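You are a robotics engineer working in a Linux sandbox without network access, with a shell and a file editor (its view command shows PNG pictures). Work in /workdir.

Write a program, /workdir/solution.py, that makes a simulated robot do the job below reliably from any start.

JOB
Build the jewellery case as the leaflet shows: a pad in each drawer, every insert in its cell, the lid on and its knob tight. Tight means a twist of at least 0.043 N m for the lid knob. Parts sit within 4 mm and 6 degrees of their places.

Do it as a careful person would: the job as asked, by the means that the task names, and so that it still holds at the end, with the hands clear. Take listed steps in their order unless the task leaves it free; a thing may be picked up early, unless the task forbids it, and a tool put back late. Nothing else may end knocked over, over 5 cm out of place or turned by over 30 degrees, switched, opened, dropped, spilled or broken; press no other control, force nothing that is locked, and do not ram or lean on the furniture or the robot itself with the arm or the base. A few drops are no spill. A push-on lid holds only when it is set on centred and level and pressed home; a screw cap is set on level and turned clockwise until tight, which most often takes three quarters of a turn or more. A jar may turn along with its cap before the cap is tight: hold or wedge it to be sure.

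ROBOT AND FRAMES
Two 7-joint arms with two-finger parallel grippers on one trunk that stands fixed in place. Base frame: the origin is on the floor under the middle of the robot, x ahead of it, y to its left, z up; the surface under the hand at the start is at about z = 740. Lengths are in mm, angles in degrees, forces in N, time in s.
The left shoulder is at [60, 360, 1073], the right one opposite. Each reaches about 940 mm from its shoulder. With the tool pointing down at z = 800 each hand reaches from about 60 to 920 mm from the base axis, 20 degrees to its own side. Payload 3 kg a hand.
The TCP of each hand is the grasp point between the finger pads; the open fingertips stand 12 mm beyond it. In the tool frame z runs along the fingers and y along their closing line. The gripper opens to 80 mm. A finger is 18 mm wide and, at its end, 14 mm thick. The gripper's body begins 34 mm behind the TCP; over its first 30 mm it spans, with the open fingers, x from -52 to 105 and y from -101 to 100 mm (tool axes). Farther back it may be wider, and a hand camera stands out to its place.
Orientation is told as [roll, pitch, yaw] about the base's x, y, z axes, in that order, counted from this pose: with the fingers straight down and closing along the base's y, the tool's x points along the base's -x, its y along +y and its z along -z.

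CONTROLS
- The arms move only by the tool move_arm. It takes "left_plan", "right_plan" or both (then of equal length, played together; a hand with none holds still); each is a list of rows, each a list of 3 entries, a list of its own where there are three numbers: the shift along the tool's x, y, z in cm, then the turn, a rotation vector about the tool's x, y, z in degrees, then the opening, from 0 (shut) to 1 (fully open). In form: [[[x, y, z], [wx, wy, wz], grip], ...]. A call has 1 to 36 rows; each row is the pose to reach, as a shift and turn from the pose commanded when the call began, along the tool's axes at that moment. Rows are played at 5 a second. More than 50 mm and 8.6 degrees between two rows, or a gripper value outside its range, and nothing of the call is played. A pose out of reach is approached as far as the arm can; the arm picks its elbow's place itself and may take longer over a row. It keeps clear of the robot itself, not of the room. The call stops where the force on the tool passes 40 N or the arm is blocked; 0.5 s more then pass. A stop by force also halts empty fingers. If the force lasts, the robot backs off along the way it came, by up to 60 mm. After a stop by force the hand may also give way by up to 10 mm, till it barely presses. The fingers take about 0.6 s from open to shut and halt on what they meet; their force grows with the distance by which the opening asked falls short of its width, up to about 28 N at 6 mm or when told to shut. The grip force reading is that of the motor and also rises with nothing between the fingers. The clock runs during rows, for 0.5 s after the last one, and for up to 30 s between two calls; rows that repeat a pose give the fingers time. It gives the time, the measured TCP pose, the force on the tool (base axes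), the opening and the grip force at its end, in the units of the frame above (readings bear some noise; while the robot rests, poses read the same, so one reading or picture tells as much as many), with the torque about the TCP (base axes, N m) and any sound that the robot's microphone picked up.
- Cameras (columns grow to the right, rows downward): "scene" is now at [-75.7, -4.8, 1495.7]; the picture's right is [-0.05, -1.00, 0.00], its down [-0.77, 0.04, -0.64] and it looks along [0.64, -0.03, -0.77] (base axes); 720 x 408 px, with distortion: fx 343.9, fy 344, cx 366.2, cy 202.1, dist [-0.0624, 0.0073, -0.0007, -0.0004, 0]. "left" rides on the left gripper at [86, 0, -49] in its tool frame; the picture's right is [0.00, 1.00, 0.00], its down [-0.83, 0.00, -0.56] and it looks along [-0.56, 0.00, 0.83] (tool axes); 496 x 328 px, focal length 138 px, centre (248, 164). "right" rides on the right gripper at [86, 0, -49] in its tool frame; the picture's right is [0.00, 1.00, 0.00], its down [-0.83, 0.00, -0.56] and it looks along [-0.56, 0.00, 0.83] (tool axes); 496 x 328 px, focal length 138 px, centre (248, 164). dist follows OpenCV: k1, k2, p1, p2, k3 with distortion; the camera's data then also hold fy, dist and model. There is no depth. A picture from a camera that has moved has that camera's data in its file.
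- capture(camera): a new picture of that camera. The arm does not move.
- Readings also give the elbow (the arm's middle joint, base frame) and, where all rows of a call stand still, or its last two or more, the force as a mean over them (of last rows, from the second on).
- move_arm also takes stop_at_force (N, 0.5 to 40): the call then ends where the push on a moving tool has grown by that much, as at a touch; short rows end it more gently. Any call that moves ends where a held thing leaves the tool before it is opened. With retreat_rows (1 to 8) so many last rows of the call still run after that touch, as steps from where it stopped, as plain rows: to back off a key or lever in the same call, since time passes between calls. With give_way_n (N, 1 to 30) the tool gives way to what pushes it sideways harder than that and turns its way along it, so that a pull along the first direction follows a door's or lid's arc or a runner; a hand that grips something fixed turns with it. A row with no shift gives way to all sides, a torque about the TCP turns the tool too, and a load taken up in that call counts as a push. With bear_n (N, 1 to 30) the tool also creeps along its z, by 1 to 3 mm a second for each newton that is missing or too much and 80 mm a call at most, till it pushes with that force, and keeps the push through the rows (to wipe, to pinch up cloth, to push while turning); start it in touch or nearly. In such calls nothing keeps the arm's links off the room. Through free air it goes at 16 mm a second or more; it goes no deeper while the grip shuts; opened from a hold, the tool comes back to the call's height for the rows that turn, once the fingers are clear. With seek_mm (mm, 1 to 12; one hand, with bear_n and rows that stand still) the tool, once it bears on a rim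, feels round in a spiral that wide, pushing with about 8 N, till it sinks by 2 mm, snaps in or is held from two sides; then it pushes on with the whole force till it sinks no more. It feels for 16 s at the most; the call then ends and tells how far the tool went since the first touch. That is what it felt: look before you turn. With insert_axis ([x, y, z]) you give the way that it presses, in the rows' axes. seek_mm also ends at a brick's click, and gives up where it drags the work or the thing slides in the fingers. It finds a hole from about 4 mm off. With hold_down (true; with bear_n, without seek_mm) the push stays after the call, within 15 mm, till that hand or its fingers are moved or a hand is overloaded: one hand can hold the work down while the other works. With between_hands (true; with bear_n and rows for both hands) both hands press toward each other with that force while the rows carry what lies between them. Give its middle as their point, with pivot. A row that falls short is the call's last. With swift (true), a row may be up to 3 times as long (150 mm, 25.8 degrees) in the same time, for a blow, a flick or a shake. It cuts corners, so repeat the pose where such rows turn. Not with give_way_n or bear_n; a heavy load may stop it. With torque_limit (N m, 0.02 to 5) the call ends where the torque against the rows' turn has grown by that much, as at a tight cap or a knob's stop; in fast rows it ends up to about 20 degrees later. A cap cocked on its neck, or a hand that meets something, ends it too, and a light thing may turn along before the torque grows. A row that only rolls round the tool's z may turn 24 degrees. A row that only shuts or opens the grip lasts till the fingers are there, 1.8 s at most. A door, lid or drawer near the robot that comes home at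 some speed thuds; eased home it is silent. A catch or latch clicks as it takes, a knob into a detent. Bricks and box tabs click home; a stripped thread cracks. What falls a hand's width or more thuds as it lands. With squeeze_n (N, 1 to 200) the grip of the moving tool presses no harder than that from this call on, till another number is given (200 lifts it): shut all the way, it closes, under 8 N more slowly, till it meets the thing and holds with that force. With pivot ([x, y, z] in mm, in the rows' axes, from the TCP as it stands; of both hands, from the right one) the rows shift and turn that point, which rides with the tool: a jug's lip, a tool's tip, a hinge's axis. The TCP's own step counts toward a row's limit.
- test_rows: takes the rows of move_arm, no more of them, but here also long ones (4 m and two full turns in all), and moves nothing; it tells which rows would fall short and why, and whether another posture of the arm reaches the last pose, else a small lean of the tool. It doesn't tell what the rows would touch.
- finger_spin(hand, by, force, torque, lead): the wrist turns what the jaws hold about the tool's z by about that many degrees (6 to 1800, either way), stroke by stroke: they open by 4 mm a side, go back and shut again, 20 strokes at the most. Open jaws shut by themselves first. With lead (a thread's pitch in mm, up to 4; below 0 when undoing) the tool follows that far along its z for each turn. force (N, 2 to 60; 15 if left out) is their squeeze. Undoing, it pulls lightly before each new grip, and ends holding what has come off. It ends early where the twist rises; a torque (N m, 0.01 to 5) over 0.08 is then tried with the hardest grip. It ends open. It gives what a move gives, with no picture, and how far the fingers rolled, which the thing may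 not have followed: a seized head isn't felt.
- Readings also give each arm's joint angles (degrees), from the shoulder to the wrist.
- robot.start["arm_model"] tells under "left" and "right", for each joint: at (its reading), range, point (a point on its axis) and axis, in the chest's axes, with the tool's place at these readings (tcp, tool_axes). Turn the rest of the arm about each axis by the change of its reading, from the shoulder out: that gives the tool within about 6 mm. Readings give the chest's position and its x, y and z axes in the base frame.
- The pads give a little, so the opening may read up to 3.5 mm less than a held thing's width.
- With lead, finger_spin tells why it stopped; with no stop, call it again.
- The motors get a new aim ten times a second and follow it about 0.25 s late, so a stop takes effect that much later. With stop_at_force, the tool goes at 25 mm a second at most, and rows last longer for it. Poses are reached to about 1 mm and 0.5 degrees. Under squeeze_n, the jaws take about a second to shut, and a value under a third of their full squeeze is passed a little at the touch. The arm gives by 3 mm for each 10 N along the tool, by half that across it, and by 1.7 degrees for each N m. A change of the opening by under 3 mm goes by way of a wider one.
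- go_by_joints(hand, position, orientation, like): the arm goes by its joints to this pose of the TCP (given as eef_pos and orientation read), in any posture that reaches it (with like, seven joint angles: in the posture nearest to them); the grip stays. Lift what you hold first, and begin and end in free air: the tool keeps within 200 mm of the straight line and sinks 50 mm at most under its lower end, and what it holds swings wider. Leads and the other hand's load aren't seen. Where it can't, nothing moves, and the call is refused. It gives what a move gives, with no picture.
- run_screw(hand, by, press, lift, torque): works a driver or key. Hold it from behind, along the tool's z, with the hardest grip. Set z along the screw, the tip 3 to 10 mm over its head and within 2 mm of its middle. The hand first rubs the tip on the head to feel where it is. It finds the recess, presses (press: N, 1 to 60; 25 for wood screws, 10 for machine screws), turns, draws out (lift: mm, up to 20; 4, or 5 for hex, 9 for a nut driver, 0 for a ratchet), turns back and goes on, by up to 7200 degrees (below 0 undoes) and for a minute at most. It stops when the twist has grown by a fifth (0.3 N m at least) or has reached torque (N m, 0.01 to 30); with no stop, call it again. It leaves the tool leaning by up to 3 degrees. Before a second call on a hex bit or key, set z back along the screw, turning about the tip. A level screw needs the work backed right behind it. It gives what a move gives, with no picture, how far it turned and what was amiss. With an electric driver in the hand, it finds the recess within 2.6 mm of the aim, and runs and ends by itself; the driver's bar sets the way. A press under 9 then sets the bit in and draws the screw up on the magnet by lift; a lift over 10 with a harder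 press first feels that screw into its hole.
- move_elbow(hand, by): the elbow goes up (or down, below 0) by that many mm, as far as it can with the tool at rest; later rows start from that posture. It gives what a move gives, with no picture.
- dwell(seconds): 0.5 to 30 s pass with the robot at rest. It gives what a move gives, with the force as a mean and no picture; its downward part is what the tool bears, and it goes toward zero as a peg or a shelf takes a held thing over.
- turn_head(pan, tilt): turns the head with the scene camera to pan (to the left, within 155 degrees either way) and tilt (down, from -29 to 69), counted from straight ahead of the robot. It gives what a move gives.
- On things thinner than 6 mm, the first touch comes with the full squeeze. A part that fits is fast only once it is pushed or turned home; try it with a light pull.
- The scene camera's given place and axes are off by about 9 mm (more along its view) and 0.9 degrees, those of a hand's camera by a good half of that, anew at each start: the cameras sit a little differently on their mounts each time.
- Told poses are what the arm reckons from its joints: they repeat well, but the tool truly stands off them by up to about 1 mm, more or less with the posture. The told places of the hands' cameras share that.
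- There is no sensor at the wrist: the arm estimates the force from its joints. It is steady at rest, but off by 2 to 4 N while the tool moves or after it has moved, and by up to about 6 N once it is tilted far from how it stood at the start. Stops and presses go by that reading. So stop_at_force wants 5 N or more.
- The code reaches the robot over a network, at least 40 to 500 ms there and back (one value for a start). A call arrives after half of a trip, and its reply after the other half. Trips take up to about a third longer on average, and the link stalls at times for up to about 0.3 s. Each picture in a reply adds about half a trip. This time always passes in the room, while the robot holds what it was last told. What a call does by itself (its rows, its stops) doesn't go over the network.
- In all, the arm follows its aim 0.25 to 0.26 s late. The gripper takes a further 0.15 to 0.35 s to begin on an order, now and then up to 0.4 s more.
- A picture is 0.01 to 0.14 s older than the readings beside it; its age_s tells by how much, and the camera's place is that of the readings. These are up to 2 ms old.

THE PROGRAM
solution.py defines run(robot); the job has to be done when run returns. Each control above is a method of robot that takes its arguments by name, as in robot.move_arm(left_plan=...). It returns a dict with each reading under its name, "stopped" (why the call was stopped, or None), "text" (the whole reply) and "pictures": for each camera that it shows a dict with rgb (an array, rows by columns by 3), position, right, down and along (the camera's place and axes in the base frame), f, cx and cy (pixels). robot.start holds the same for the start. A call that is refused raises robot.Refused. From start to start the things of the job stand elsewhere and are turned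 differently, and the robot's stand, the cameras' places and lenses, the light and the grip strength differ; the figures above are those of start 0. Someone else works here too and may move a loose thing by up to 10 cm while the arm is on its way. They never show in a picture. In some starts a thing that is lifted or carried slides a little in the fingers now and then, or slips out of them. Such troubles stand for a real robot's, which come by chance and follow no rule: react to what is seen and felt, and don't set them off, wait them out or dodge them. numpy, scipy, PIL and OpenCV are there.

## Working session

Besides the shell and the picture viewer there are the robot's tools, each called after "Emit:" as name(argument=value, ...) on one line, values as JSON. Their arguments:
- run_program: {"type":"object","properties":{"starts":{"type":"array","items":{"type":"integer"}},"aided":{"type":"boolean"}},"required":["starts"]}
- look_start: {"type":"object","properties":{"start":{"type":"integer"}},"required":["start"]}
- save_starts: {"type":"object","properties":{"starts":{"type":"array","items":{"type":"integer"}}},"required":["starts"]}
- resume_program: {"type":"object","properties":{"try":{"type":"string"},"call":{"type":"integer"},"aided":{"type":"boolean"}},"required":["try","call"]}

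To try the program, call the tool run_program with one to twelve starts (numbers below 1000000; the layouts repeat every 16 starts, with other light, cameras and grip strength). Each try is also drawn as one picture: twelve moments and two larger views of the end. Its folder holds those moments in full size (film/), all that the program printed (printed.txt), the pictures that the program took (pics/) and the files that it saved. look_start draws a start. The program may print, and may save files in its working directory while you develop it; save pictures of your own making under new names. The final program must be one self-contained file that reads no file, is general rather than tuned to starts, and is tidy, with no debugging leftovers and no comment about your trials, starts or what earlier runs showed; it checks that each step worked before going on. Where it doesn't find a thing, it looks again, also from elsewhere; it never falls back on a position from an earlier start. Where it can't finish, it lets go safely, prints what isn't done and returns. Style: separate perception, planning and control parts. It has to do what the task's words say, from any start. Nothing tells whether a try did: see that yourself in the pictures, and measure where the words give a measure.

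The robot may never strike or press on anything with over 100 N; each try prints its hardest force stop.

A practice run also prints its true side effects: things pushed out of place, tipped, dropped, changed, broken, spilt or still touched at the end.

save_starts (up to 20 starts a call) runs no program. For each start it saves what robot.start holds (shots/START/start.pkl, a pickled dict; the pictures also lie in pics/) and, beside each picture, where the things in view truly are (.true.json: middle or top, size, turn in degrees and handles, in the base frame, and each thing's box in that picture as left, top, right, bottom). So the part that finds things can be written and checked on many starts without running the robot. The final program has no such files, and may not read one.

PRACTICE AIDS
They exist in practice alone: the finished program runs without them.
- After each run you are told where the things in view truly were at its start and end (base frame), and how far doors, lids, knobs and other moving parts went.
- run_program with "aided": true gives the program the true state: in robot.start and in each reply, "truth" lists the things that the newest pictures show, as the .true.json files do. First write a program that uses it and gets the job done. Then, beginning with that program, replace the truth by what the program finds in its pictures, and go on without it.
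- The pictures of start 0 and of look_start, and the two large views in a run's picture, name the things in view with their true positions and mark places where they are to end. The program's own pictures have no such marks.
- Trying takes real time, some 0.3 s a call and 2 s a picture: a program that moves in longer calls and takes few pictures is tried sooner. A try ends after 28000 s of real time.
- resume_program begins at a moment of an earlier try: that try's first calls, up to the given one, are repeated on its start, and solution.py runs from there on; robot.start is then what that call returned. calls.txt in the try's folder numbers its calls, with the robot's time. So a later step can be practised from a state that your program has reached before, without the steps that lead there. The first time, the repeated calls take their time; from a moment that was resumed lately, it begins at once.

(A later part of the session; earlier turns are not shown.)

```bash
cd /workdir && ls && cat mk.sh && wc -l src/*.py dev/*.py solution.py && cat dev/e7.py dev/force.py
```

```text
__pycache__
dev
lg.sh
mk.sh
pics
runs
shots
sm.sh
solution.py
src
src_015
src_018
src_019
src_021
start0
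tmp
#!/bin/bash
cd /workdir; cat src/*.py dev/debug.py $@ > solution.py; python -c "
import py_compile;py_compile.compile('solution.py',doraise=True)"; date
   143 src/10_geometry.py
   135 src/20_models.py
   270 src/30_vision.py
   259 src/35_find.py
   291 src/36_fallen.py
   123 src/38_bench.py
    57 src/40_reach.py
   615 src/42_plan.py
   146 src/50_arm.py
   256 src/60_build.py
   362 src/70_job.py
    56 dev/base.py
    35 dev/data.py
    90 dev/debug.py
    21 dev/e1.py
    40 dev/e2.py
    18 dev/e3.py
    20 dev/e4.py
    18 dev/e5.py
     6 dev/e6.py
    23 dev/e7.py
    21 dev/force.py
    61 dev/lib.py
    47 dev/m0.py
    76 dev/meas.py
    22 dev/vis.py
    26 dev/x1.py
    13 dev/x2.py
  2791 solution.py
  6041 total

import copy
FORCE.update({"drawer pad": 0.3, "drawer": 0.25, "long divider": 0.15, "short divider": 0.15, "ring roll": 0.45, "stud pad": 0.5, "watch pillow": 0.5, "lid": 0.5, "knob": 0.8, "case": 0.3}); LATE = 0.15
def experiment(b):
    for _ in range(4):
        try:
            b.build(); break
        except Stuck as why:
            note("STUCK", why); print("stuck:", why)
            thing, b.bench.lost = b.bench.lost, None
            if not b.places or thing is None or thing.shape in (CASE, DRAWER, LID): break
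            next(p for p in b.open_places() if p.shape is thing.shape).part = thing
            thing.ride(Thing(KNOB, np.eye(4)))
    b.withdraw()
_fl = Handler.find_lost
def _dev_find(self):
    try: _fl(self)
    finally:
        t = self.bench.lost; tr = _S["reply"].get("truth") or []; tr = tr["things"] if isinstance(tr, dict) else tr
        c = [i for i in tr if "centre" in i and t.shape.name in i["name"]]
        best = min(c, key=lambda i: np.linalg.norm(t.centre - i["centre"]), default=None)
        note("FOUND", t, t.centre, tilt_of(t.pose), "true", best and (best["centre"], best["tilt"]))
Handler.find_lost = _dev_find

FORCE, LATE = {}, 0.3
_rng = np.random.default_rng(int(time.time() * 1000) % 100000 + os.getpid())
_move, _step, _once = Handler.move, Builder.step, set()
Builder.step = lambda self, place: (_S.__setitem__('place', id(place)), _step(self, place))[1]
def _dev_move(self, arm, goal, grip=None, rest=0):
    if arm.load is not None and gap(arm.aim, goal)[0] > 60 and self.bench.lost is None and (_S.get('place'), arm.load.shape) not in _once and _rng.random() < FORCE.get(arm.load.shape.name, 0):
        _once.add((_S.get('place'), arm.load.shape))
        rows = self.planner.carriage(arm, goal); n = len(rows)
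        k = int(_rng.integers(max(3, n - 12), n)) if _rng.random() < LATE else int(_rng.integers(3, max(4, n - 6)))
        rows = rows + [rows[-1]] * 4
        if k > 28: arm.play(rows[:k - 20]); rows = rows[k - 20:]; k = 20
        steps = [to_vector(inverse(arm.aim) @ pose) for pose in rows[:k + 5]]
        plan = [[(s[:3] / 10).tolist(), s[3:].tolist(), 0 if i < k else min(1, (arm.grasp.width + 14) / 80)] for i, s in enumerate(steps)]
        note("FORCED", arm.load, k, n, (rows[k + 1] @ arm.load.seat)[:3, 3])
        arm.read(arm.robot.move_arm(**{arm.name + "_plan": plan})); arm.aim = arm.pose; arm.grip = arm.opening
        opening, arm.opening = arm.opening, 0.0
        try: arm.check_load()
        finally: arm.opening = opening
    return _move(self, arm, goal, grip, rest)
Handler.move = _dev_move
```

Emit:
run_program(starts=[44,45,46,47,48,49,50,51,52,53,54,55], aided=true)

```text
start 44: the program ran to its end; ended at 1979 s after 891 calls; force stops 0; side effects: jc long on the floor; picture: runs/022_start44/film.png
truly, at the start (base frame, mm): jewellery case middle [789.0, 56.0, 774.0], turned -167.0 degrees; small drawer middle [576.0, 74.0, 755.0], turned 31.0 degrees; drawer pad middle [851.0, 194.0, 748.0], turned -84.0 degrees; small drawer middle [545.0, 207.0, 755.0], turned -109.0 degrees; drawer pad middle [703.0, 215.0, 748.0], turned -93.0 degrees; small drawer middle [489.0, 356.0, 755.0], turned -166.0 degrees; drawer pad middle [767.0, 351.0, 748.0], turned -73.0 degrees; long divider middle [598.0, 451.0, 759.0], turned 5.0 degrees; short divider middle [601.0, 419.0, 759.0], turned 5.0 degrees; short divider middle [604.0, 387.0, 759.0], turned 5.0 degrees; ring roll middle [614.0, -62.0, 748.0], turned 37.0 degrees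; ring roll middle [602.0, -137.0, 748.0], turned -128.0 degrees; ring roll middle [503.0, -340.0, 748.0], turned -8.0 degrees; watch pillow middle [613.0, -238.0, 753.0], turned 171.0 degrees; stud pad middle [790.0, -448.0, 748.0], turned 95.0 degrees; watch pillow middle [713.0, -333.0, 753.0], turned 76.0 degrees
truly, at the end (base frame, mm): jewellery case middle [537.0, 49.0, 774.0], turned 177.0 degrees; small drawer middle [538.0, 55.0, 759.0], turned 177.0 degrees; small drawer middle [483.0, 61.0, 759.0], turned 177.0 degrees; small drawer middle [593.0, 53.0, 759.0], turned 177.0 degrees; drawer pad middle [483.0, 56.0, 754.0], turned -3.0 degrees; long divider middle [234.0, -160.0, 1.0], turned -159.0 degrees; short divider middle [563.0, 48.0, 793.0], turned -93.0 degrees; short divider middle [511.0, 50.0, 793.0], turned -93.0 degrees; ring roll middle [592.0, 87.0, 787.0], turned -3.0 degrees; ring roll middle [591.0, 53.0, 787.0], turned 177.0 degrees; ring roll middle [591.0, 70.0, 787.0], turned -3.0 degrees; watch pillow middle [484.0, 27.0, 792.0], turned 177.0 degrees; stud pad middle [485.0, 76.0, 787.0], turned 177.0 degrees; watch pillow middle [536.0, 23.0, 792.0], turned 177.0 degrees; stud pad middle [539.0, 74.0, 787.0], turned -3.0 degrees; window lid middle [537.0, 49.0, 809.0], turned -3.0 degrees
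stuck: the long divider is nowhere to be seen

start 45: the program ran to its end; ended at 1792 s after 794 calls; force stops 0; side effects: jc pillow2 on the floor; picture: runs/022_start45/film.png
truly, at the start (base frame, mm): jewellery case middle [756.0, 11.0, 774.0], turned 28.0 degrees; small drawer middle [626.0, 157.0, 755.0], turned -77.0 degrees; drawer pad middle [496.0, -11.0, 748.0], turned -10.0 degrees; small drawer middle [556.0, 243.0, 755.0], turned -88.0 degrees; drawer pad middle [782.0, 220.0, 748.0], turned -71.0 degrees; small drawer middle [612.0, 328.0, 755.0], turned -96.0 degrees; drawer pad middle [848.0, 310.0, 748.0], turned 88.0 degrees; long divider middle [711.0, 461.0, 759.0], turned 9.0 degrees; short divider middle [716.0, 430.0, 759.0], turned 9.0 degrees; short divider middle [721.0, 398.0, 759.0], turned 9.0 degrees; ring roll middle [586.0, -42.0, 748.0], turned -86.0 degrees; ring roll middle [683.0, -243.0, 748.0], turned -109.0 degrees; ring roll middle [768.0, -181.0, 748.0], turned 92.0 degrees; watch pillow middle [561.0, -274.0, 753.0], turned -17.0 degrees; stud pad middle [604.0, -169.0, 748.0], turned -9.0 degrees; watch pillow middle [555.0, -428.0, 753.0], turned 134.0 degrees
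truly, at the end (base frame, mm): jewellery case middle [620.0, 3.0, 774.0], turned -102.0 degrees; small drawer middle [602.0, -50.0, 759.0], turned -102.0 degrees; small drawer middle [613.0, 4.0, 759.0], turned -103.0 degrees; small drawer middle [625.0, 58.0, 759.0], turned -102.0 degrees; long divider middle [621.0, 3.0, 793.0], turned -102.0 degrees; short divider middle [626.0, 28.0, 793.0], turned -12.0 degrees; short divider middle [615.0, -23.0, 793.0], turned -12.0 degrees; ring roll middle [608.0, 59.0, 787.0], turned 77.0 degrees; ring roll middle [592.0, 63.0, 787.0], turned 79.0 degrees; ring roll middle [623.0, 56.0, 787.0], turned -102.0 degrees; watch pillow middle [645.0, -2.0, 792.0], turned -103.0 degrees; stud pad middle [596.0, 8.0, 787.0], turned 78.0 degrees; watch pillow middle [418.0, -220.0, 13.0], turned -180.0 degrees; stud pad middle [585.0, -44.0, 787.0], turned -102.0 degrees; window lid middle [620.0, 2.0, 809.0], turned 78.0 degrees; lid knob middle [620.0, 2.0, 824.0], turned 98.0 degrees
stuck: the watch pillow is nowhere to be seen

start 46: the program ran to its end; ended at 1691 s after 718 calls; force stops 0; side effects: none; picture: runs/022_start46/film.png
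truly, at the start (base frame, mm): jewellery case middle [711.0, -164.0, 774.0], turned -93.0 degrees; small drawer middle [440.0, 75.0, 755.0], turned 171.0 degrees; drawer pad middle [735.0, 80.0, 748.0], turned -9.0 degrees; small drawer middle [501.0, -108.0, 755.0], turned -14.0 degrees; drawer pad middle [624.0, 162.0, 748.0], turned 97.0 degrees; small drawer middle [463.0, 238.0, 755.0], turned -140.0 degrees; drawer pad middle [623.0, 6.0, 748.0], turned 164.0 degrees; long divider middle [627.0, 308.0, 759.0], turned 6.0 degrees; short divider middle [631.0, 276.0, 759.0], turned 6.0 degrees; short divider middle [634.0, 245.0, 759.0], turned 6.0 degrees; ring roll middle [573.0, -561.0, 748.0], turned 109.0 degrees; ring roll middle [506.0, -572.0, 748.0], turned -48.0 degrees; ring roll middle [792.0, -347.0, 748.0], turned -125.0 degrees; watch pillow middle [456.0, -311.0, 753.0], turned 103.0 degrees; stud pad middle [584.0, -246.0, 748.0], turned -162.0 degrees; watch pillow middle [493.0, -461.0, 753.0], turned 93.0 degrees
truly, at the end (base frame, mm): jewellery case middle [582.0, -16.0, 774.0], turned -50.0 degrees; small drawer middle [613.0, -62.0, 759.0], turned -50.0 degrees; small drawer middle [577.0, -20.0, 759.0], turned -50.0 degrees; small drawer middle [542.0, 21.0, 759.0], turned -50.0 degrees; long divider middle [583.0, -16.0, 793.0], turned -50.0 degrees; short divider middle [565.0, 4.0, 793.0], turned 40.0 degrees; short divider middle [599.0, -36.0, 793.0], turned 40.0 degrees; ring roll middle [529.0, 8.0, 787.0], turned -52.0 degrees; ring roll middle [542.0, 18.0, 787.0], turned -50.0 degrees; ring roll middle [518.0, -2.0, 787.0], turned 128.0 degrees; watch pillow middle [635.0, -40.0, 792.0], turned 130.0 degrees; stud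 pad middle [597.0, -72.0, 787.0], turned -50.0 degrees; watch pillow middle [601.0, 1.0, 792.0], turned 130.0 degrees; stud pad middle [564.0, -32.0, 787.0], turned -49.0 degrees; window lid middle [582.0, -16.0, 809.0], turned 131.0 degrees; lid knob middle [582.0, -16.0, 824.0], turned 172.0 degrees

start 47: the program ran to its end; ended at 1724 s after 755 calls; force stops 0; side effects: none; picture: runs/022_start47/film.png
truly, at the start (base frame, mm): jewellery case middle [745.0, -22.0, 774.0], turned -23.0 degrees; small drawer middle [501.0, 86.0, 755.0], turned -93.0 degrees; drawer pad middle [541.0, -20.0, 748.0], turned -50.0 degrees; small drawer middle [618.0, 181.0, 755.0], turned -89.0 degrees; drawer pad middle [720.0, 300.0, 748.0], turned -109.0 degrees; small drawer middle [460.0, 286.0, 755.0], turned -154.0 degrees; drawer pad middle [759.0, 153.0, 748.0], turned 7.0 degrees; long divider middle [587.0, 431.0, 759.0], turned 1.0 degrees; short divider middle [587.0, 399.0, 759.0], turned 1.0 degrees; short divider middle [588.0, 367.0, 759.0], turned 1.0 degrees; ring roll middle [521.0, -235.0, 748.0], turned -17.0 degrees; ring roll middle [651.0, -411.0, 748.0], turned -116.0 degrees; ring roll middle [583.0, -505.0, 748.0], turned 158.0 degrees; watch pillow middle [590.0, -159.0, 753.0], turned -176.0 degrees; stud pad middle [512.0, -394.0, 748.0], turned 140.0 degrees; watch pillow middle [485.0, -156.0, 753.0], turned 168.0 degrees
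truly, at the end (base frame, mm): jewellery case middle [499.0, 24.0, 774.0], turned 90.0 degrees; small drawer middle [506.0, 80.0, 759.0], turned 90.0 degrees; small drawer middle [507.0, -31.0, 759.0], turned 90.0 degrees; small drawer middle [507.0, 24.0, 759.0], turned 90.0 degrees; long divider middle [500.0, 24.0, 793.0], turned -90.0 degrees; short divider middle [500.0, -2.0, 793.0], turned -180.0 degrees; short divider middle [500.0, 51.0, 793.0], turned -179.0 degrees; ring roll middle [509.0, -28.0, 787.0], turned -90.0 degrees; ring roll middle [541.0, -28.0, 787.0], turned -90.0 degrees; ring roll middle [525.0, -27.0, 787.0], turned 90.0 degrees; watch pillow middle [474.0, 77.0, 792.0], turned 90.0 degrees; stud pad middle [525.0, 25.0, 787.0], turned 90.0 degrees; watch pillow middle [475.0, 24.0, 792.0], turned -90.0 degrees; stud pad middle [525.0, 77.0, 787.0], turned -89.0 degrees; window lid middle [499.0, 25.0, 809.0], turned 91.0 degrees; lid knob middle [499.0, 25.0, 824.0], turned 7.0 degrees

start 48: the program ran to its end; ended at 2795 s after 1138 calls; force stops 1, the hardest at 40 N; side effects: jc studs1 is still touched; picture: runs/022_start48/film.png
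truly, at the start (base frame, mm): jewellery case middle [618.0, -116.0, 774.0], turned 87.0 degrees; small drawer middle [503.0, -53.0, 755.0], turned 10.0 degrees; drawer pad middle [677.0, 41.0, 748.0], turned -125.0 degrees; small drawer middle [399.0, 27.0, 755.0], turned -15.0 degrees; drawer pad middle [642.0, 149.0, 748.0], turned 88.0 degrees; small drawer middle [456.0, 169.0, 755.0], turned 158.0 degrees; drawer pad middle [613.0, 236.0, 748.0], turned 100.0 degrees; long divider middle [542.0, 378.0, 759.0], turned 1.0 degrees; short divider middle [543.0, 346.0, 759.0], turned 1.0 degrees; short divider middle [544.0, 314.0, 759.0], turned 1.0 degrees; ring roll middle [659.0, -529.0, 748.0], turned -32.0 degrees; ring roll middle [406.0, -405.0, 748.0], turned -30.0 degrees; ring roll middle [524.0, -454.0, 748.0], turned 70.0 degrees; watch pillow middle [410.0, -89.0, 753.0], turned 120.0 degrees; stud pad middle [469.0, -321.0, 748.0], turned -170.0 degrees; watch pillow middle [486.0, -207.0, 753.0], turned -3.0 degrees
truly, at the end (base frame, mm): jewellery case middle [577.0, -87.0, 774.0], turned 176.0 degrees; long divider middle [577.0, -87.0, 793.0], turned -4.0 degrees; short divider middle [603.0, -89.0, 793.0], turned -94.0 degrees; short divider middle [550.0, -85.0, 793.0], turned -94.0 degrees; ring roll middle [631.0, -67.0, 787.0], turned 175.0 degrees; ring roll middle [632.0, -50.0, 787.0], turned -4.0 degrees; ring roll middle [630.0, -82.0, 787.0], turned -5.0 degrees; watch pillow middle [523.0, -108.0, 792.0], turned 176.0 degrees; stud pad middle [139.0, -68.0, 748.0], turned -150.0 degrees; watch pillow middle [575.0, -112.0, 792.0], turned -4.0 degrees; stud pad middle [526.0, -59.0, 787.0], turned 176.0 degrees; window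 lid middle [577.0, -87.0, 809.0], turned -4.0 degrees; lid knob middle [577.0, -87.0, 824.0], turned 34.0 degrees; ring box lid middle [561.0, 703.0, 750.0], turned 7.0 degrees; carton tray middle [614.0, -740.0, 775.0], turned -90.0 degrees; yellow t-shirt middle [510.0, -738.0, 773.0], its own corners (two of the hem, then the upper outer ends) [[490.0, -787.0, 746.0], [495.0, -721.0, 745.0], [489.0, -653.0, 745.0], [547.0, -804.0, 745.0]], the middle of its top edge [524.0, -683.0, 765.0], 20% lying open
stuck: the stud pad is nowhere to be seen

start 49: the program ran to its end; ended at 1774 s after 779 calls; force stops 0; side effects: jc knob on the floor; picture: runs/022_start49/film.png
truly, at the start (base frame, mm): jewellery case middle [712.0, 83.0, 774.0], turned -131.0 degrees; small drawer middle [429.0, 2.0, 755.0], turned -179.0 degrees; drawer pad middle [550.0, 7.0, 748.0], turned 146.0 degrees; small drawer middle [463.0, 281.0, 755.0], turned -175.0 degrees; drawer pad middle [876.0, 250.0, 748.0], turned 107.0 degrees; small drawer middle [579.0, 269.0, 755.0], turned -33.0 degrees; drawer pad middle [756.0, 397.0, 748.0], turned 37.0 degrees; long divider middle [541.0, 507.0, 759.0], turned 4.0 degrees; short divider middle [543.0, 475.0, 759.0], turned 4.0 degrees; short divider middle [546.0, 443.0, 759.0], turned 4.0 degrees; ring roll middle [485.0, -230.0, 748.0], turned -90.0 degrees; ring roll middle [503.0, -353.0, 748.0], turned 85.0 degrees; ring roll middle [548.0, -123.0, 748.0], turned -117.0 degrees; watch pillow middle [482.0, 144.0, 753.0], turned -82.0 degrees; stud pad middle [551.0, -246.0, 748.0], turned -98.0 degrees; watch pillow middle [572.0, -351.0, 753.0], turned -123.0 degrees
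truly, at the end (base frame, mm): jewellery case middle [595.0, 70.0, 774.0], turned 146.0 degrees; small drawer middle [599.0, 76.0, 759.0], turned 146.0 degrees; small drawer middle [552.0, 107.0, 759.0], turned 146.0 degrees; small drawer middle [645.0, 44.0, 759.0], turned 146.0 degrees; long divider middle [595.0, 70.0, 793.0], turned -34.0 degrees; short divider middle [617.0, 56.0, 793.0], turned -124.0 degrees; short divider middle [573.0, 85.0, 793.0], turned -124.0 degrees; ring roll middle [644.0, 49.0, 787.0], turned 147.0 degrees; ring roll middle [652.0, 62.0, 787.0], turned 147.0 degrees; ring roll middle [661.0, 75.0, 787.0], turned -32.0 degrees; watch pillow middle [581.0, 49.0, 792.0], turned 146.0 degrees; stud pad middle [608.0, 91.0, 787.0], turned -34.0 degrees; watch pillow middle [538.0, 79.0, 792.0], turned -33.0 degrees; stud pad middle [565.0, 121.0, 787.0], turned -34.0 degrees; window lid middle [596.0, 70.0, 809.0], turned 146.0 degrees; yellow t-shirt middle [559.0, -588.0, 773.0], its own corners (two of the hem, then the upper outer ends) [[539.0, -637.0, 746.0], [545.0, -571.0, 745.0], [539.0, -503.0, 745.0], [597.0, -654.0, 745.0]], the middle of its top edge [574.0, -533.0, 765.0], 20% lying open
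stuck: the knob is nowhere to be seen

start 50: the program ran to its end; ended at 1760 s after 752 calls; force stops 0; side effects: none; picture: runs/022_start50/film.png
truly, at the start (base frame, mm): jewellery case middle [752.0, 15.0, 774.0], turned 171.0 degrees; small drawer middle [497.0, 66.0, 755.0], turned 115.0 degrees; drawer pad middle [630.0, 166.0, 748.0], turned -90.0 degrees; small drawer middle [501.0, 194.0, 755.0], turned -88.0 degrees; drawer pad middle [575.0, -124.0, 748.0], turned 152.0 degrees; small drawer middle [539.0, 297.0, 755.0], turned -97.0 degrees; drawer pad middle [802.0, 175.0, 748.0], turned 140.0 degrees; long divider middle [667.0, 429.0, 759.0], turned -3.0 degrees; short divider middle [665.0, 397.0, 759.0], turned -3.0 degrees; short divider middle [663.0, 365.0, 759.0], turned -3.0 degrees; ring roll middle [449.0, -491.0, 748.0], turned -78.0 degrees; ring roll middle [767.0, -393.0, 748.0], turned -104.0 degrees; ring roll middle [441.0, -195.0, 748.0], turned 121.0 degrees; watch pillow middle [607.0, -427.0, 753.0], turned 170.0 degrees; stud pad middle [451.0, -35.0, 748.0], turned 33.0 degrees; watch pillow middle [547.0, -255.0, 753.0], turned -100.0 degrees
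truly, at the end (base frame, mm): jewellery case middle [601.0, 1.0, 774.0], turned 148.0 degrees; long divider middle [602.0, 2.0, 793.0], turned -33.0 degrees; short divider middle [624.0, -12.0, 793.0], turned -122.0 degrees; short divider middle [579.0, 15.0, 793.0], turned -123.0 degrees; ring roll middle [660.0, -5.0, 787.0], turned 147.0 degrees; ring roll middle [651.0, -18.0, 787.0], turned 149.0 degrees; ring roll middle [668.0, 8.0, 787.0], turned 148.0 degrees; watch pillow middle [543.0, 9.0, 792.0], turned 147.0 degrees; stud pad middle [570.0, 51.0, 787.0], turned 147.0 degrees; watch pillow middle [588.0, -20.0, 792.0], turned -32.0 degrees; stud pad middle [615.0, 22.0, 787.0], turned 148.0 degrees; window lid middle [601.0, 2.0, 809.0], turned -32.0 degrees; lid knob middle [601.0, 2.0, 824.0], turned -27.0 degrees; yellow t-shirt middle [559.0, -688.0, 773.0], its own corners (two of the hem, then the upper outer ends) [[539.0, -737.0, 746.0], [545.0, -671.0, 745.0], [539.0, -603.0, 745.0], [597.0, -754.0, 745.0]], the middle of its top edge [574.0, -633.0, 765.0], 20% lying open; carton tray middle [664.0, -690.0, 775.0], turned -90.0 degrees; ring box lid middle [611.0, 753.0, 750.0], turned 7.0 degrees

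start 51: the program ran to its end; ended at 1726 s after 748 calls; force stops 0; side effects: none; picture: runs/022_start51/film.png
truly, at the start (base frame, mm): jewellery case middle [695.0, -9.0, 774.0], turned -147.0 degrees; small drawer middle [485.0, 4.0, 755.0], turned -92.0 degrees; drawer pad middle [715.0, 158.0, 748.0], turned -100.0 degrees; small drawer middle [482.0, 223.0, 755.0], turned -90.0 degrees; drawer pad middle [622.0, 285.0, 748.0], turned -35.0 degrees; small drawer middle [467.0, 92.0, 755.0], turned 107.0 degrees; drawer pad middle [448.0, 398.0, 748.0], turned 21.0 degrees; long divider middle [594.0, 479.0, 759.0], turned 4.0 degrees; short divider middle [595.0, 447.0, 759.0], turned 4.0 degrees; short divider middle [597.0, 415.0, 759.0], turned 4.0 degrees; ring roll middle [409.0, -243.0, 748.0], turned -54.0 degrees; ring roll middle [439.0, -323.0, 748.0], turned -118.0 degrees; ring roll middle [757.0, -459.0, 748.0], turned 161.0 degrees; watch pillow middle [421.0, -101.0, 753.0], turned 152.0 degrees; stud pad middle [587.0, -396.0, 748.0], turned 148.0 degrees; watch pillow middle [456.0, -429.0, 753.0], turned -29.0 degrees
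truly, at the end (base frame, mm): jewellery case middle [583.0, 15.0, 774.0], turned -123.0 degrees; small drawer middle [547.0, -28.0, 759.0], turned -123.0 degrees; small drawer middle [607.0, 65.0, 759.0], turned -122.0 degrees; small drawer middle [577.0, 18.0, 759.0], turned -123.0 degrees; long divider middle [583.0, 15.0, 793.0], turned -123.0 degrees; short divider middle [597.0, 37.0, 793.0], turned -32.0 degrees; short divider middle [568.0, -8.0, 793.0], turned -33.0 degrees; ring roll middle [604.0, 64.0, 787.0], turned 58.0 degrees; ring roll middle [576.0, 81.0, 787.0], turned -123.0 degrees; ring roll middle [590.0, 72.0, 787.0], turned -122.0 degrees; watch pillow middle [604.0, 1.0, 792.0], turned -122.0 degrees; stud pad middle [563.0, 27.0, 787.0], turned 57.0 degrees; watch pillow middle [576.0, -44.0, 792.0], turned 57.0 degrees; stud pad middle [533.0, -16.0, 787.0], turned 58.0 degrees; window lid middle [583.0, 15.0, 809.0], turned -122.0 degrees; lid knob middle [583.0, 15.0, 824.0], turned -130.0 degrees

start 52: the program ran to its end; ended at 1896 s after 913 calls; force stops 0; side effects: jc knob on the floor; picture: runs/022_start52/film.png
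truly, at the start (base frame, mm): jewellery case middle [707.0, -215.0, 774.0], turned -1.0 degrees; small drawer middle [507.0, -24.0, 755.0], turned -89.0 degrees; drawer pad middle [759.0, -15.0, 748.0], turned -172.0 degrees; small drawer middle [651.0, -87.0, 755.0], turned -91.0 degrees; drawer pad middle [635.0, 77.0, 748.0], turned 172.0 degrees; small drawer middle [478.0, 251.0, 755.0], turned -104.0 degrees; drawer pad middle [818.0, 169.0, 748.0], turned -9.0 degrees; long divider middle [633.0, 336.0, 759.0], turned 2.0 degrees; short divider middle [634.0, 304.0, 759.0], turned 2.0 degrees; short divider middle [635.0, 272.0, 759.0], turned 2.0 degrees; ring roll middle [697.0, -606.0, 748.0], turned -133.0 degrees; ring roll middle [693.0, -382.0, 748.0], turned 30.0 degrees; ring roll middle [567.0, -187.0, 748.0], turned 1.0 degrees; watch pillow middle [466.0, -255.0, 753.0], turned -138.0 degrees; stud pad middle [598.0, -404.0, 748.0], turned 49.0 degrees; watch pillow middle [524.0, -132.0, 753.0], turned 89.0 degrees
truly, at the end (base frame, mm): jewellery case middle [502.0, 85.0, 774.0], turned 89.0 degrees; small drawer middle [508.0, 85.0, 759.0], turned 89.0 degrees; small drawer middle [510.0, 140.0, 759.0], turned 89.0 degrees; long divider middle [502.0, 85.0, 793.0], turned -91.0 degrees; short divider middle [501.0, 58.0, 793.0], turned 179.0 degrees; short divider middle [503.0, 111.0, 793.0], turned 179.0 degrees; ring roll middle [526.0, 31.0, 787.0], turned -92.0 degrees; ring roll middle [542.0, 31.0, 787.0], turned 89.0 degrees; watch pillow middle [477.0, 138.0, 792.0], turned -91.0 degrees; stud pad middle [527.0, 84.0, 787.0], turned 89.0 degrees; watch pillow middle [477.0, 85.0, 792.0], turned 89.0 degrees; stud pad middle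 [528.0, 137.0, 787.0], turned 89.0 degrees; window lid middle [502.0, 85.0, 809.0], turned -91.0 degrees; ring box lid middle [611.0, 653.0, 750.0], turned 7.0 degrees; ring box lid middle [609.0, 745.0, 750.0], turned -99.0 degrees; earring box lid middle [731.0, 652.0, 748.0], turned 86.0 degrees
stuck: the knob is nowhere to be seen

start 53: the program ran to its end; ended at 1866 s after 927 calls; force stops 0; side effects: none; picture: runs/022_start53/film.png
truly, at the start (base frame, mm): jewellery case middle [768.0, 106.0, 774.0], turned 85.0 degrees; small drawer middle [622.0, 206.0, 755.0], turned 72.0 degrees; drawer pad middle [699.0, 404.0, 748.0], turned 44.0 degrees; small drawer middle [493.0, 295.0, 755.0], turned -92.0 degrees; drawer pad middle [754.0, 276.0, 748.0], turned 133.0 degrees; small drawer middle [533.0, 372.0, 755.0], turned -86.0 degrees; drawer pad middle [598.0, 50.0, 748.0], turned 111.0 degrees; long divider middle [520.0, 527.0, 759.0], turned 9.0 degrees; short divider middle [525.0, 496.0, 759.0], turned 9.0 degrees; short divider middle [530.0, 464.0, 759.0], turned 9.0 degrees; ring roll middle [518.0, -250.0, 748.0], turned 162.0 degrees; ring roll middle [804.0, -367.0, 748.0], turned 136.0 degrees; ring roll middle [553.0, -70.0, 748.0], turned -113.0 degrees; watch pillow middle [463.0, 113.0, 753.0], turned 49.0 degrees; stud pad middle [481.0, -96.0, 748.0], turned -39.0 degrees; watch pillow middle [491.0, -175.0, 753.0], turned -168.0 degrees
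truly, at the end (base frame, mm): jewellery case middle [508.0, 0.0, 774.0], turned 157.0 degrees; long divider middle [508.0, 0.0, 793.0], turned 157.0 degrees; short divider middle [484.0, 10.0, 793.0], turned -113.0 degrees; short divider middle [532.0, -9.0, 793.0], turned -113.0 degrees; ring roll middle [573.0, 18.0, 787.0], turned 157.0 degrees; ring roll middle [561.0, -11.0, 787.0], turned 157.0 degrees; ring roll middle [565.0, 4.0, 787.0], turned 157.0 degrees; watch pillow middle [449.0, -2.0, 792.0], turned -23.0 degrees; stud pad middle [469.0, 44.0, 787.0], turned -23.0 degrees; watch pillow middle [498.0, -23.0, 792.0], turned 157.0 degrees; stud pad middle [518.0, 24.0, 787.0], turned -22.0 degrees; window lid middle [508.0, 0.0, 809.0], turned 158.0 degrees; lid knob middle [508.0, 0.0, 824.0], turned -66.0 degrees; yellow t-shirt middle [560.0, -588.0, 773.0], its own corners (two of the hem, then the upper outer ends) [[540.0, -637.0, 746.0], [545.0, -571.0, 745.0], [539.0, -503.0, 745.0], [597.0, -654.0, 745.0]], the middle of its top edge [574.0, -533.0, 765.0], 20% lying open; carton tray middle [664.0, -590.0, 775.0], turned -90.0 degrees; yellow t-shirt middle [769.0, -591.0, 773.0], its own corners (two of the hem, then the upper outer ends) [[789.0, -543.0, 746.0], [784.0, -609.0, 745.0], [790.0, -676.0, 745.0], [731.0, -526.0, 745.0]], the middle of its top edge [754.0, -646.0, 765.0], 20% lying open

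start 54: the program ran to its end; ended at 1495 s after 875 calls; force stops 0; side effects: none; picture: runs/022_start54/film.png
truly, at the start (base frame, mm): jewellery case middle [446.0, -12.0, 774.0], turned 106.0 degrees; small drawer middle [431.0, 162.0, 755.0], turned -113.0 degrees; drawer pad middle [711.0, 87.0, 748.0], turned -172.0 degrees; small drawer middle [488.0, 281.0, 755.0], turned -129.0 degrees; drawer pad middle [606.0, -8.0, 748.0], turned -26.0 degrees; small drawer middle [364.0, 307.0, 755.0], turned -179.0 degrees; drawer pad middle [617.0, 228.0, 748.0], turned 35.0 degrees; long divider middle [477.0, 461.0, 759.0], turned 4.0 degrees; short divider middle [479.0, 429.0, 759.0], turned 4.0 degrees; short divider middle [482.0, 397.0, 759.0], turned 4.0 degrees; ring roll middle [393.0, -412.0, 748.0], turned 84.0 degrees; ring roll middle [639.0, -435.0, 748.0], turned -37.0 degrees; ring roll middle [342.0, -295.0, 748.0], turned -150.0 degrees; watch pillow middle [464.0, -214.0, 753.0], turned -133.0 degrees; stud pad middle [704.0, -14.0, 748.0], turned 80.0 degrees; watch pillow middle [377.0, -211.0, 753.0], turned 128.0 degrees
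truly, at the end (base frame, mm): jewellery case middle [401.0, -84.0, 774.0], turned 179.0 degrees; long divider middle [401.0, -84.0, 793.0], turned 179.0 degrees; short divider middle [427.0, -84.0, 793.0], turned -91.0 degrees; ring roll middle [453.0, -76.0, 787.0], turned 179.0 degrees; ring roll middle [454.0, -59.0, 787.0], turned -1.0 degrees; ring roll middle [455.0, -44.0, 787.0], turned 179.0 degrees; watch pillow middle [400.0, -109.0, 792.0], turned 179.0 degrees; stud pad middle [401.0, -59.0, 787.0], turned 179.0 degrees; window lid middle [401.0, -84.0, 809.0], turned -1.0 degrees; lid knob middle [342.0, -284.0, 751.0], turned 121.0 degrees; yellow t-shirt middle [669.0, -641.0, 773.0], its own corners (two of the hem, then the upper outer ends) [[689.0, -593.0, 746.0], [684.0, -659.0, 745.0], [690.0, -727.0, 745.0], [631.0, -576.0, 745.0]], the middle of its top edge [654.0, -696.0, 765.0], 20% lying open; carton tray middle [564.0, -640.0, 775.0], turned -90.0 degrees; yellow t-shirt middle [460.0, -638.0, 773.0], its own corners (two of the hem, then the upper outer ends) [[440.0, -687.0, 746.0], [445.0, -621.0, 745.0], [439.0, -553.0, 745.0], [497.0, -704.0, 745.0]], the middle of its top edge [474.0, -583.0, 765.0], 20% lying open
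stuck: the knob doesn't go in

start 55: the program ran to its end; ended at 3372 s after 1406 calls; force stops 3, the hardest at 48 N; side effects: none; picture: runs/022_start55/film.png
truly, at the start (base frame, mm): jewellery case middle [664.0, -50.0, 774.0], turned -179.0 degrees; small drawer middle [666.0, 68.0, 755.0], turned 94.0 degrees; drawer pad middle [821.0, -60.0, 748.0], turned 54.0 degrees; small drawer middle [564.0, 209.0, 755.0], turned 172.0 degrees; drawer pad middle [814.0, 110.0, 748.0], turned -167.0 degrees; small drawer middle [691.0, 220.0, 755.0], turned 0.0 degrees; drawer pad middle [854.0, 298.0, 748.0], turned -124.0 degrees; long divider middle [695.0, 411.0, 759.0], turned 27.0 degrees; short divider middle [710.0, 383.0, 759.0], turned 27.0 degrees; short divider middle [725.0, 354.0, 759.0], turned 27.0 degrees; ring roll middle [583.0, -483.0, 748.0], turned -69.0 degrees; ring roll middle [648.0, -146.0, 748.0], turned 92.0 degrees; ring roll middle [674.0, -444.0, 748.0], turned -29.0 degrees; watch pillow middle [560.0, -258.0, 753.0], turned 107.0 degrees; stud pad middle [594.0, -170.0, 748.0], turned 97.0 degrees; watch pillow middle [567.0, -389.0, 753.0], turned -97.0 degrees
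truly, at the end (base frame, mm): jewellery case middle [564.0, 62.0, 774.0], turned 17.0 degrees; long divider middle [564.0, 62.0, 793.0], turned 17.0 degrees; short divider middle [539.0, 54.0, 793.0], turned -73.0 degrees; short divider middle [590.0, 70.0, 793.0], turned -72.0 degrees; ring roll middle [522.0, 24.0, 787.0], turned -163.0 degrees; ring roll middle [527.0, 7.0, 787.0], turned 17.0 degrees; ring roll middle [518.0, 38.0, 787.0], turned -163.0 degrees; watch pillow middle [557.0, 85.0, 792.0], turned -163.0 degrees; stud pad middle [572.0, 38.0, 787.0], turned 18.0 degrees; watch pillow middle [607.0, 101.0, 792.0], turned 17.0 degrees; stud pad middle [623.0, 54.0, 787.0], turned 17.0 degrees; window lid middle [580.0, 261.0, 750.0], turned -158.0 degrees; lid knob middle [580.0, 261.0, 765.0], turned -153.0 degrees; yellow t-shirt middle [610.0, -688.0, 773.0], its own corners (two of the hem, then the upper outer ends) [[590.0, -736.0, 746.0], [595.0, -671.0, 745.0], [589.0, -603.0, 745.0], [647.0, -753.0, 745.0]], the middle of its top edge [624.0, -633.0, 765.0], 20% lying open; carton tray middle [714.0, -690.0, 775.0], turned -90.0 degrees; ring box lid middle [661.0, 753.0, 750.0], turned 7.0 degrees
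stuck: the knob doesn't go in
```

```bash
cd /workdir && ./sm.sh 022 2>&1 | cut -c1-220 | head -300
```

```text
== 022_start44 43 grips
 30 drawer: [47 z14 t0 true d5 z15 t0]
 63 case: [80 z34 t0]
 143 drawer pad: [160 z7 t0]
 192 drawer: [209 z24 t24 true d5 z24 t24] turn [239 z14 t0 true d0 z10 t0]
 329 drawer: [346 z14 t0 true d0 z10 t0]
 395 long divider: [412 z52 t180 true d23 z53 t0] turn [485 z1 t90 true d584 z-739 t90] <485 STUCK the long divider is nowhere to be > <524 STOPPED stopped in row 19 (right hand): >
 525 REAL ring roll: [542 z8 t0]
 601 ring roll: [618 z8 t0]
 703 watch pillow: [720 z12 t0]
 751 watch pillow: [768 z12 t0]
 797 lid: [814 z10 t0 ?]
 844 knob: [861 z11 t0 ?]
== 022_start45 41 grips
 49 case: [66 z34 t0]
 104 drawer pad: [121 z21 t18] turn [147 z16 t12] turn [174 z7 t0]
 223 drawer pad: [240 z7 t0]
 579 watch pillow: [596 z24 t74 true d5 z24 t90] turn [689 z94 t72 true d345 z52 t0] <689 STUCK the watch pillow is nowhere to be >
 707 lid: [724 z73 t10 ?] turn [751 z10 t0 ?]
== 022_start46 39 grips
 51 stud pad: [68 z15 t21 true d54 z8 t0] turn [95 z7 t0 true d138 z8 t0] <339 STOPPED stopped in row 12 (left hand): t>
 340 REAL short divider: [357 z1 t90]
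 459 ring roll: [476 z8 t0]
 598 lid: [615 z74 t8 ?] turn [642 z10 t0 ?]
 674 knob: [691 z11 t0 ?]
== 022_start47 38 grips
 <39 pick failed>
 60 case: [77 z34 t0]
 113 drawer pad: [130 z36 t0] turn [158 z7 t0]
 290 drawer: [307 z14 t0 true d0 z10 t0] <350 STOPPED stopped in row 8 (left hand): it>
 417 ring roll: [434 z8 t0]
 575 watch pillow: [610 z24 t20 true d1 z23 t33] turn [638 z12 t0]
 666 lid: [683 z10 t0 ?]
 709 knob: [726 z11 t0 ?]
== 022_start48 49 grips
 43 drawer pad: [60 z20 t0] turn <67 STOPPED stopped in row 14 (right hand): >
 68 REAL drawer pad: [85 z20 t0] turn [113 z7 t0]
 119 case: [136 z34 t0] <196 STOPPED stopped in row 14 (left hand): t>
 197 REAL drawer pad: [214 z7 t0] <220 pick failed> <292 SETBACK something is in the drawer's way>
 293 drawer: [310 z14 t0 true d0 z10 t0]
 358 drawer: [375 z14 t0 true d4 z15 t0] <387 SETBACK something is in the drawer's way> [408 z14 t0 true d0 z10 t0] <460 STOPPED stopped in row 19 (left hand): t>
 460 REAL long divider: [477 z1 t90] <506 travel failed (10.33,1.20) (-40.90,15.90> <529 travel failed (7.59,1.00) (-9.00,16.50,1>
 575 ring roll: [592 z8 t0] <630 STOPPED stopped in row 18 (right hand): >
 631 REAL ring roll: [648 z7 t90] turn [692 z56 t83 true d76 z47 t0] turn <700 pick failed -0.04> [718 z8 t0]
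 750 stud pad: [767 z7 t180] turn [794 z23 t90] turn [864 z7 t0 true d386 z8 t0] <864 STUCK the stud pad is nowhere to be seen>
 901 watch pillow: [918 z12 t0] <919 travel failed (6.61,0.53) (30.10,25.10,->
 946 watch pillow: <948 travel failed (89.10,70.60) (78.40,29.60> [966 z12 t0]
 995 lid: [1012 z10 t0 ?]
 1041 knob: [1058 z11 t180 ?] turn [1085 z9 t66 ?] turn [1112 z11 t0 ?]
== 022_start49 38 grips
 42 drawer pad: [59 z22 t17 true d1 z25 t19] turn [86 z7 t0] [308 z14 t0]
 422 ring roll: [439 z8 t0]
 468 stud pad: [485 z7 t0]
 584 watch pillow: [601 z12 t0]
 631 lid: [648 z10 t0 ?]
 687 knob: [704 z11 t180 ?] turn [778 z11 t90 ?] <778 STUCK the knob is nowhere to be seen>
== 022_start50 38 grips
 30 drawer: <40 travel failed (6.40,0.64) (29.70,31.80,-> [48 z21 t18 true d5 z22 t20] turn [75 z14 t0 true d5 z15 t0]
 92 drawer pad: [109 z7 t0]
 158 drawer pad: [175 z7 t0]
 405 ring roll: [423 z8 t0]
 485 stud pad: [531 z61 t95 true d135 z8 t0] turn [560 z7 t0 true d326 z8 t0]
 662 lid: [679 z10 t0 ?]
 706 knob: [723 z11 t0 ?]
== 022_start51 38 grips
 30 drawer: [47 z14 t0 true d4 z15 t0]
 74 case: [91 z34 t0]
 156 drawer: [173 z14 t0 true d1 z10 t0]
 351 ring roll: [368 z20 t39] turn [396 z8 t0]
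 479 stud pad: [496 z7 t0]
 526 stud pad: [543 z7 t0 true d162 z47 t0]
 574 watch pillow: [591 z23 t78 true d3 z24 t90] turn [619 z12 t0]
 662 watch pillow: [679 z12 t0]
== 022_start52 42 grips
 29 drawer pad: [46 z31 t9] turn [73 z7 t0]
 119 drawer pad: [137 z7 t0]
 176 drawer pad: [193 z26 t20] [220 z25 t20] turn [249 z7 t0]
 385 drawer: [402 z14 t0 true d1 z10 t0]
 488 short divider: [505 z14 t0]
 580 ring roll: [597 z8 t0] <626 pick failed>
 659 stud pad: [676 z7 t0 true d79 z47 t0]
 762 lid: [779 z10 t0 ?]
 808 knob: [825 z12 t166 ?] turn <829 pick failed 20.28> [847 z13 t166 ?] turn <848 travel failed (9.69,0.58) (-30.80,12.20,> [912 z11 t90 ?] <912 STUCK the knob is nowhere to be seen>
== 022_start53 42 grips
 <31 STOPPED stopped in row 12 (left hand): t>
 32 drawer pad: [49 z7 t0]
 75 case: [92 z34 t0]
 153 drawer pad: [170 z7 t0]
 238 drawer: [255 z14 t0 true d1 z10 t0]
 364 short divider: [381 z1 t90] [409 z1 t90] <429 travel failed (22.42,22.30) (36.80,36.40> <430 refused it found no way there; nothing m> <432 travel failed (28.31,22.10) (35.50,35.50> <433 refused it found no way ther
 593 ring roll: [610 z8 t0]
 673 stud pad: [690 z7 t0 true d163 z8 t0]
 715 stud pad: [732 z7 t0]
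 850 knob: [867 z11 t0 ?]
== 022_start54 36 grips
 29 case: [46 z34 t0]
 133 drawer: [150 z14 t0 true d0 z10 t0] <315 STOPPED stopped in row 23 (left hand): t>
 316 REAL short divider: [333 z1 t90]
 430 ring roll: [447 z8 t0] <512 STOPPED stopped in row 1 (right hand): t>
 585 knob: [602 z10 t67 ?] turn <609 STOPPED stopped in row 1 (left hand): th> <610 pick failed -0.20> [628 z9 t64 ?] turn <635 STOPPED stopped in row 10 (left hand): t>
 636 REAL knob: [653 z11 t180 ?] turn [686 z9 t70 ?] turn <688 travel failed (3.93,3.41) (80.30,53.30,-> <689 refused it found no way there; nothing m> <691 travel failed (11.56,1.02) (80.60,51.40,> <693 SETBACK the left
== 022_start55 65 grips
 104 drawer pad: [109 z7 t0]
 383 ring roll: [400 z8 t0]
 447 stud pad: [472 z20 t0 true d491 z47 t0] turn [501 z7 t0 true d273 z47 t0]
 559 watch pillow: [576 z12 t0 ?]
 632 knob: [649 z94 t169 ?] turn [677 z26 t1 ?] turn [704 z26 t5 ?] turn [732 z26 t1 ?] turn [759 z26 t1 ?] turn [786 z26 t3 ?] turn [813 z26 t5 ?] turn [842 z25 t4 ?] turn <849 STOPPED stopped in row 6 (left hand): th> 
```

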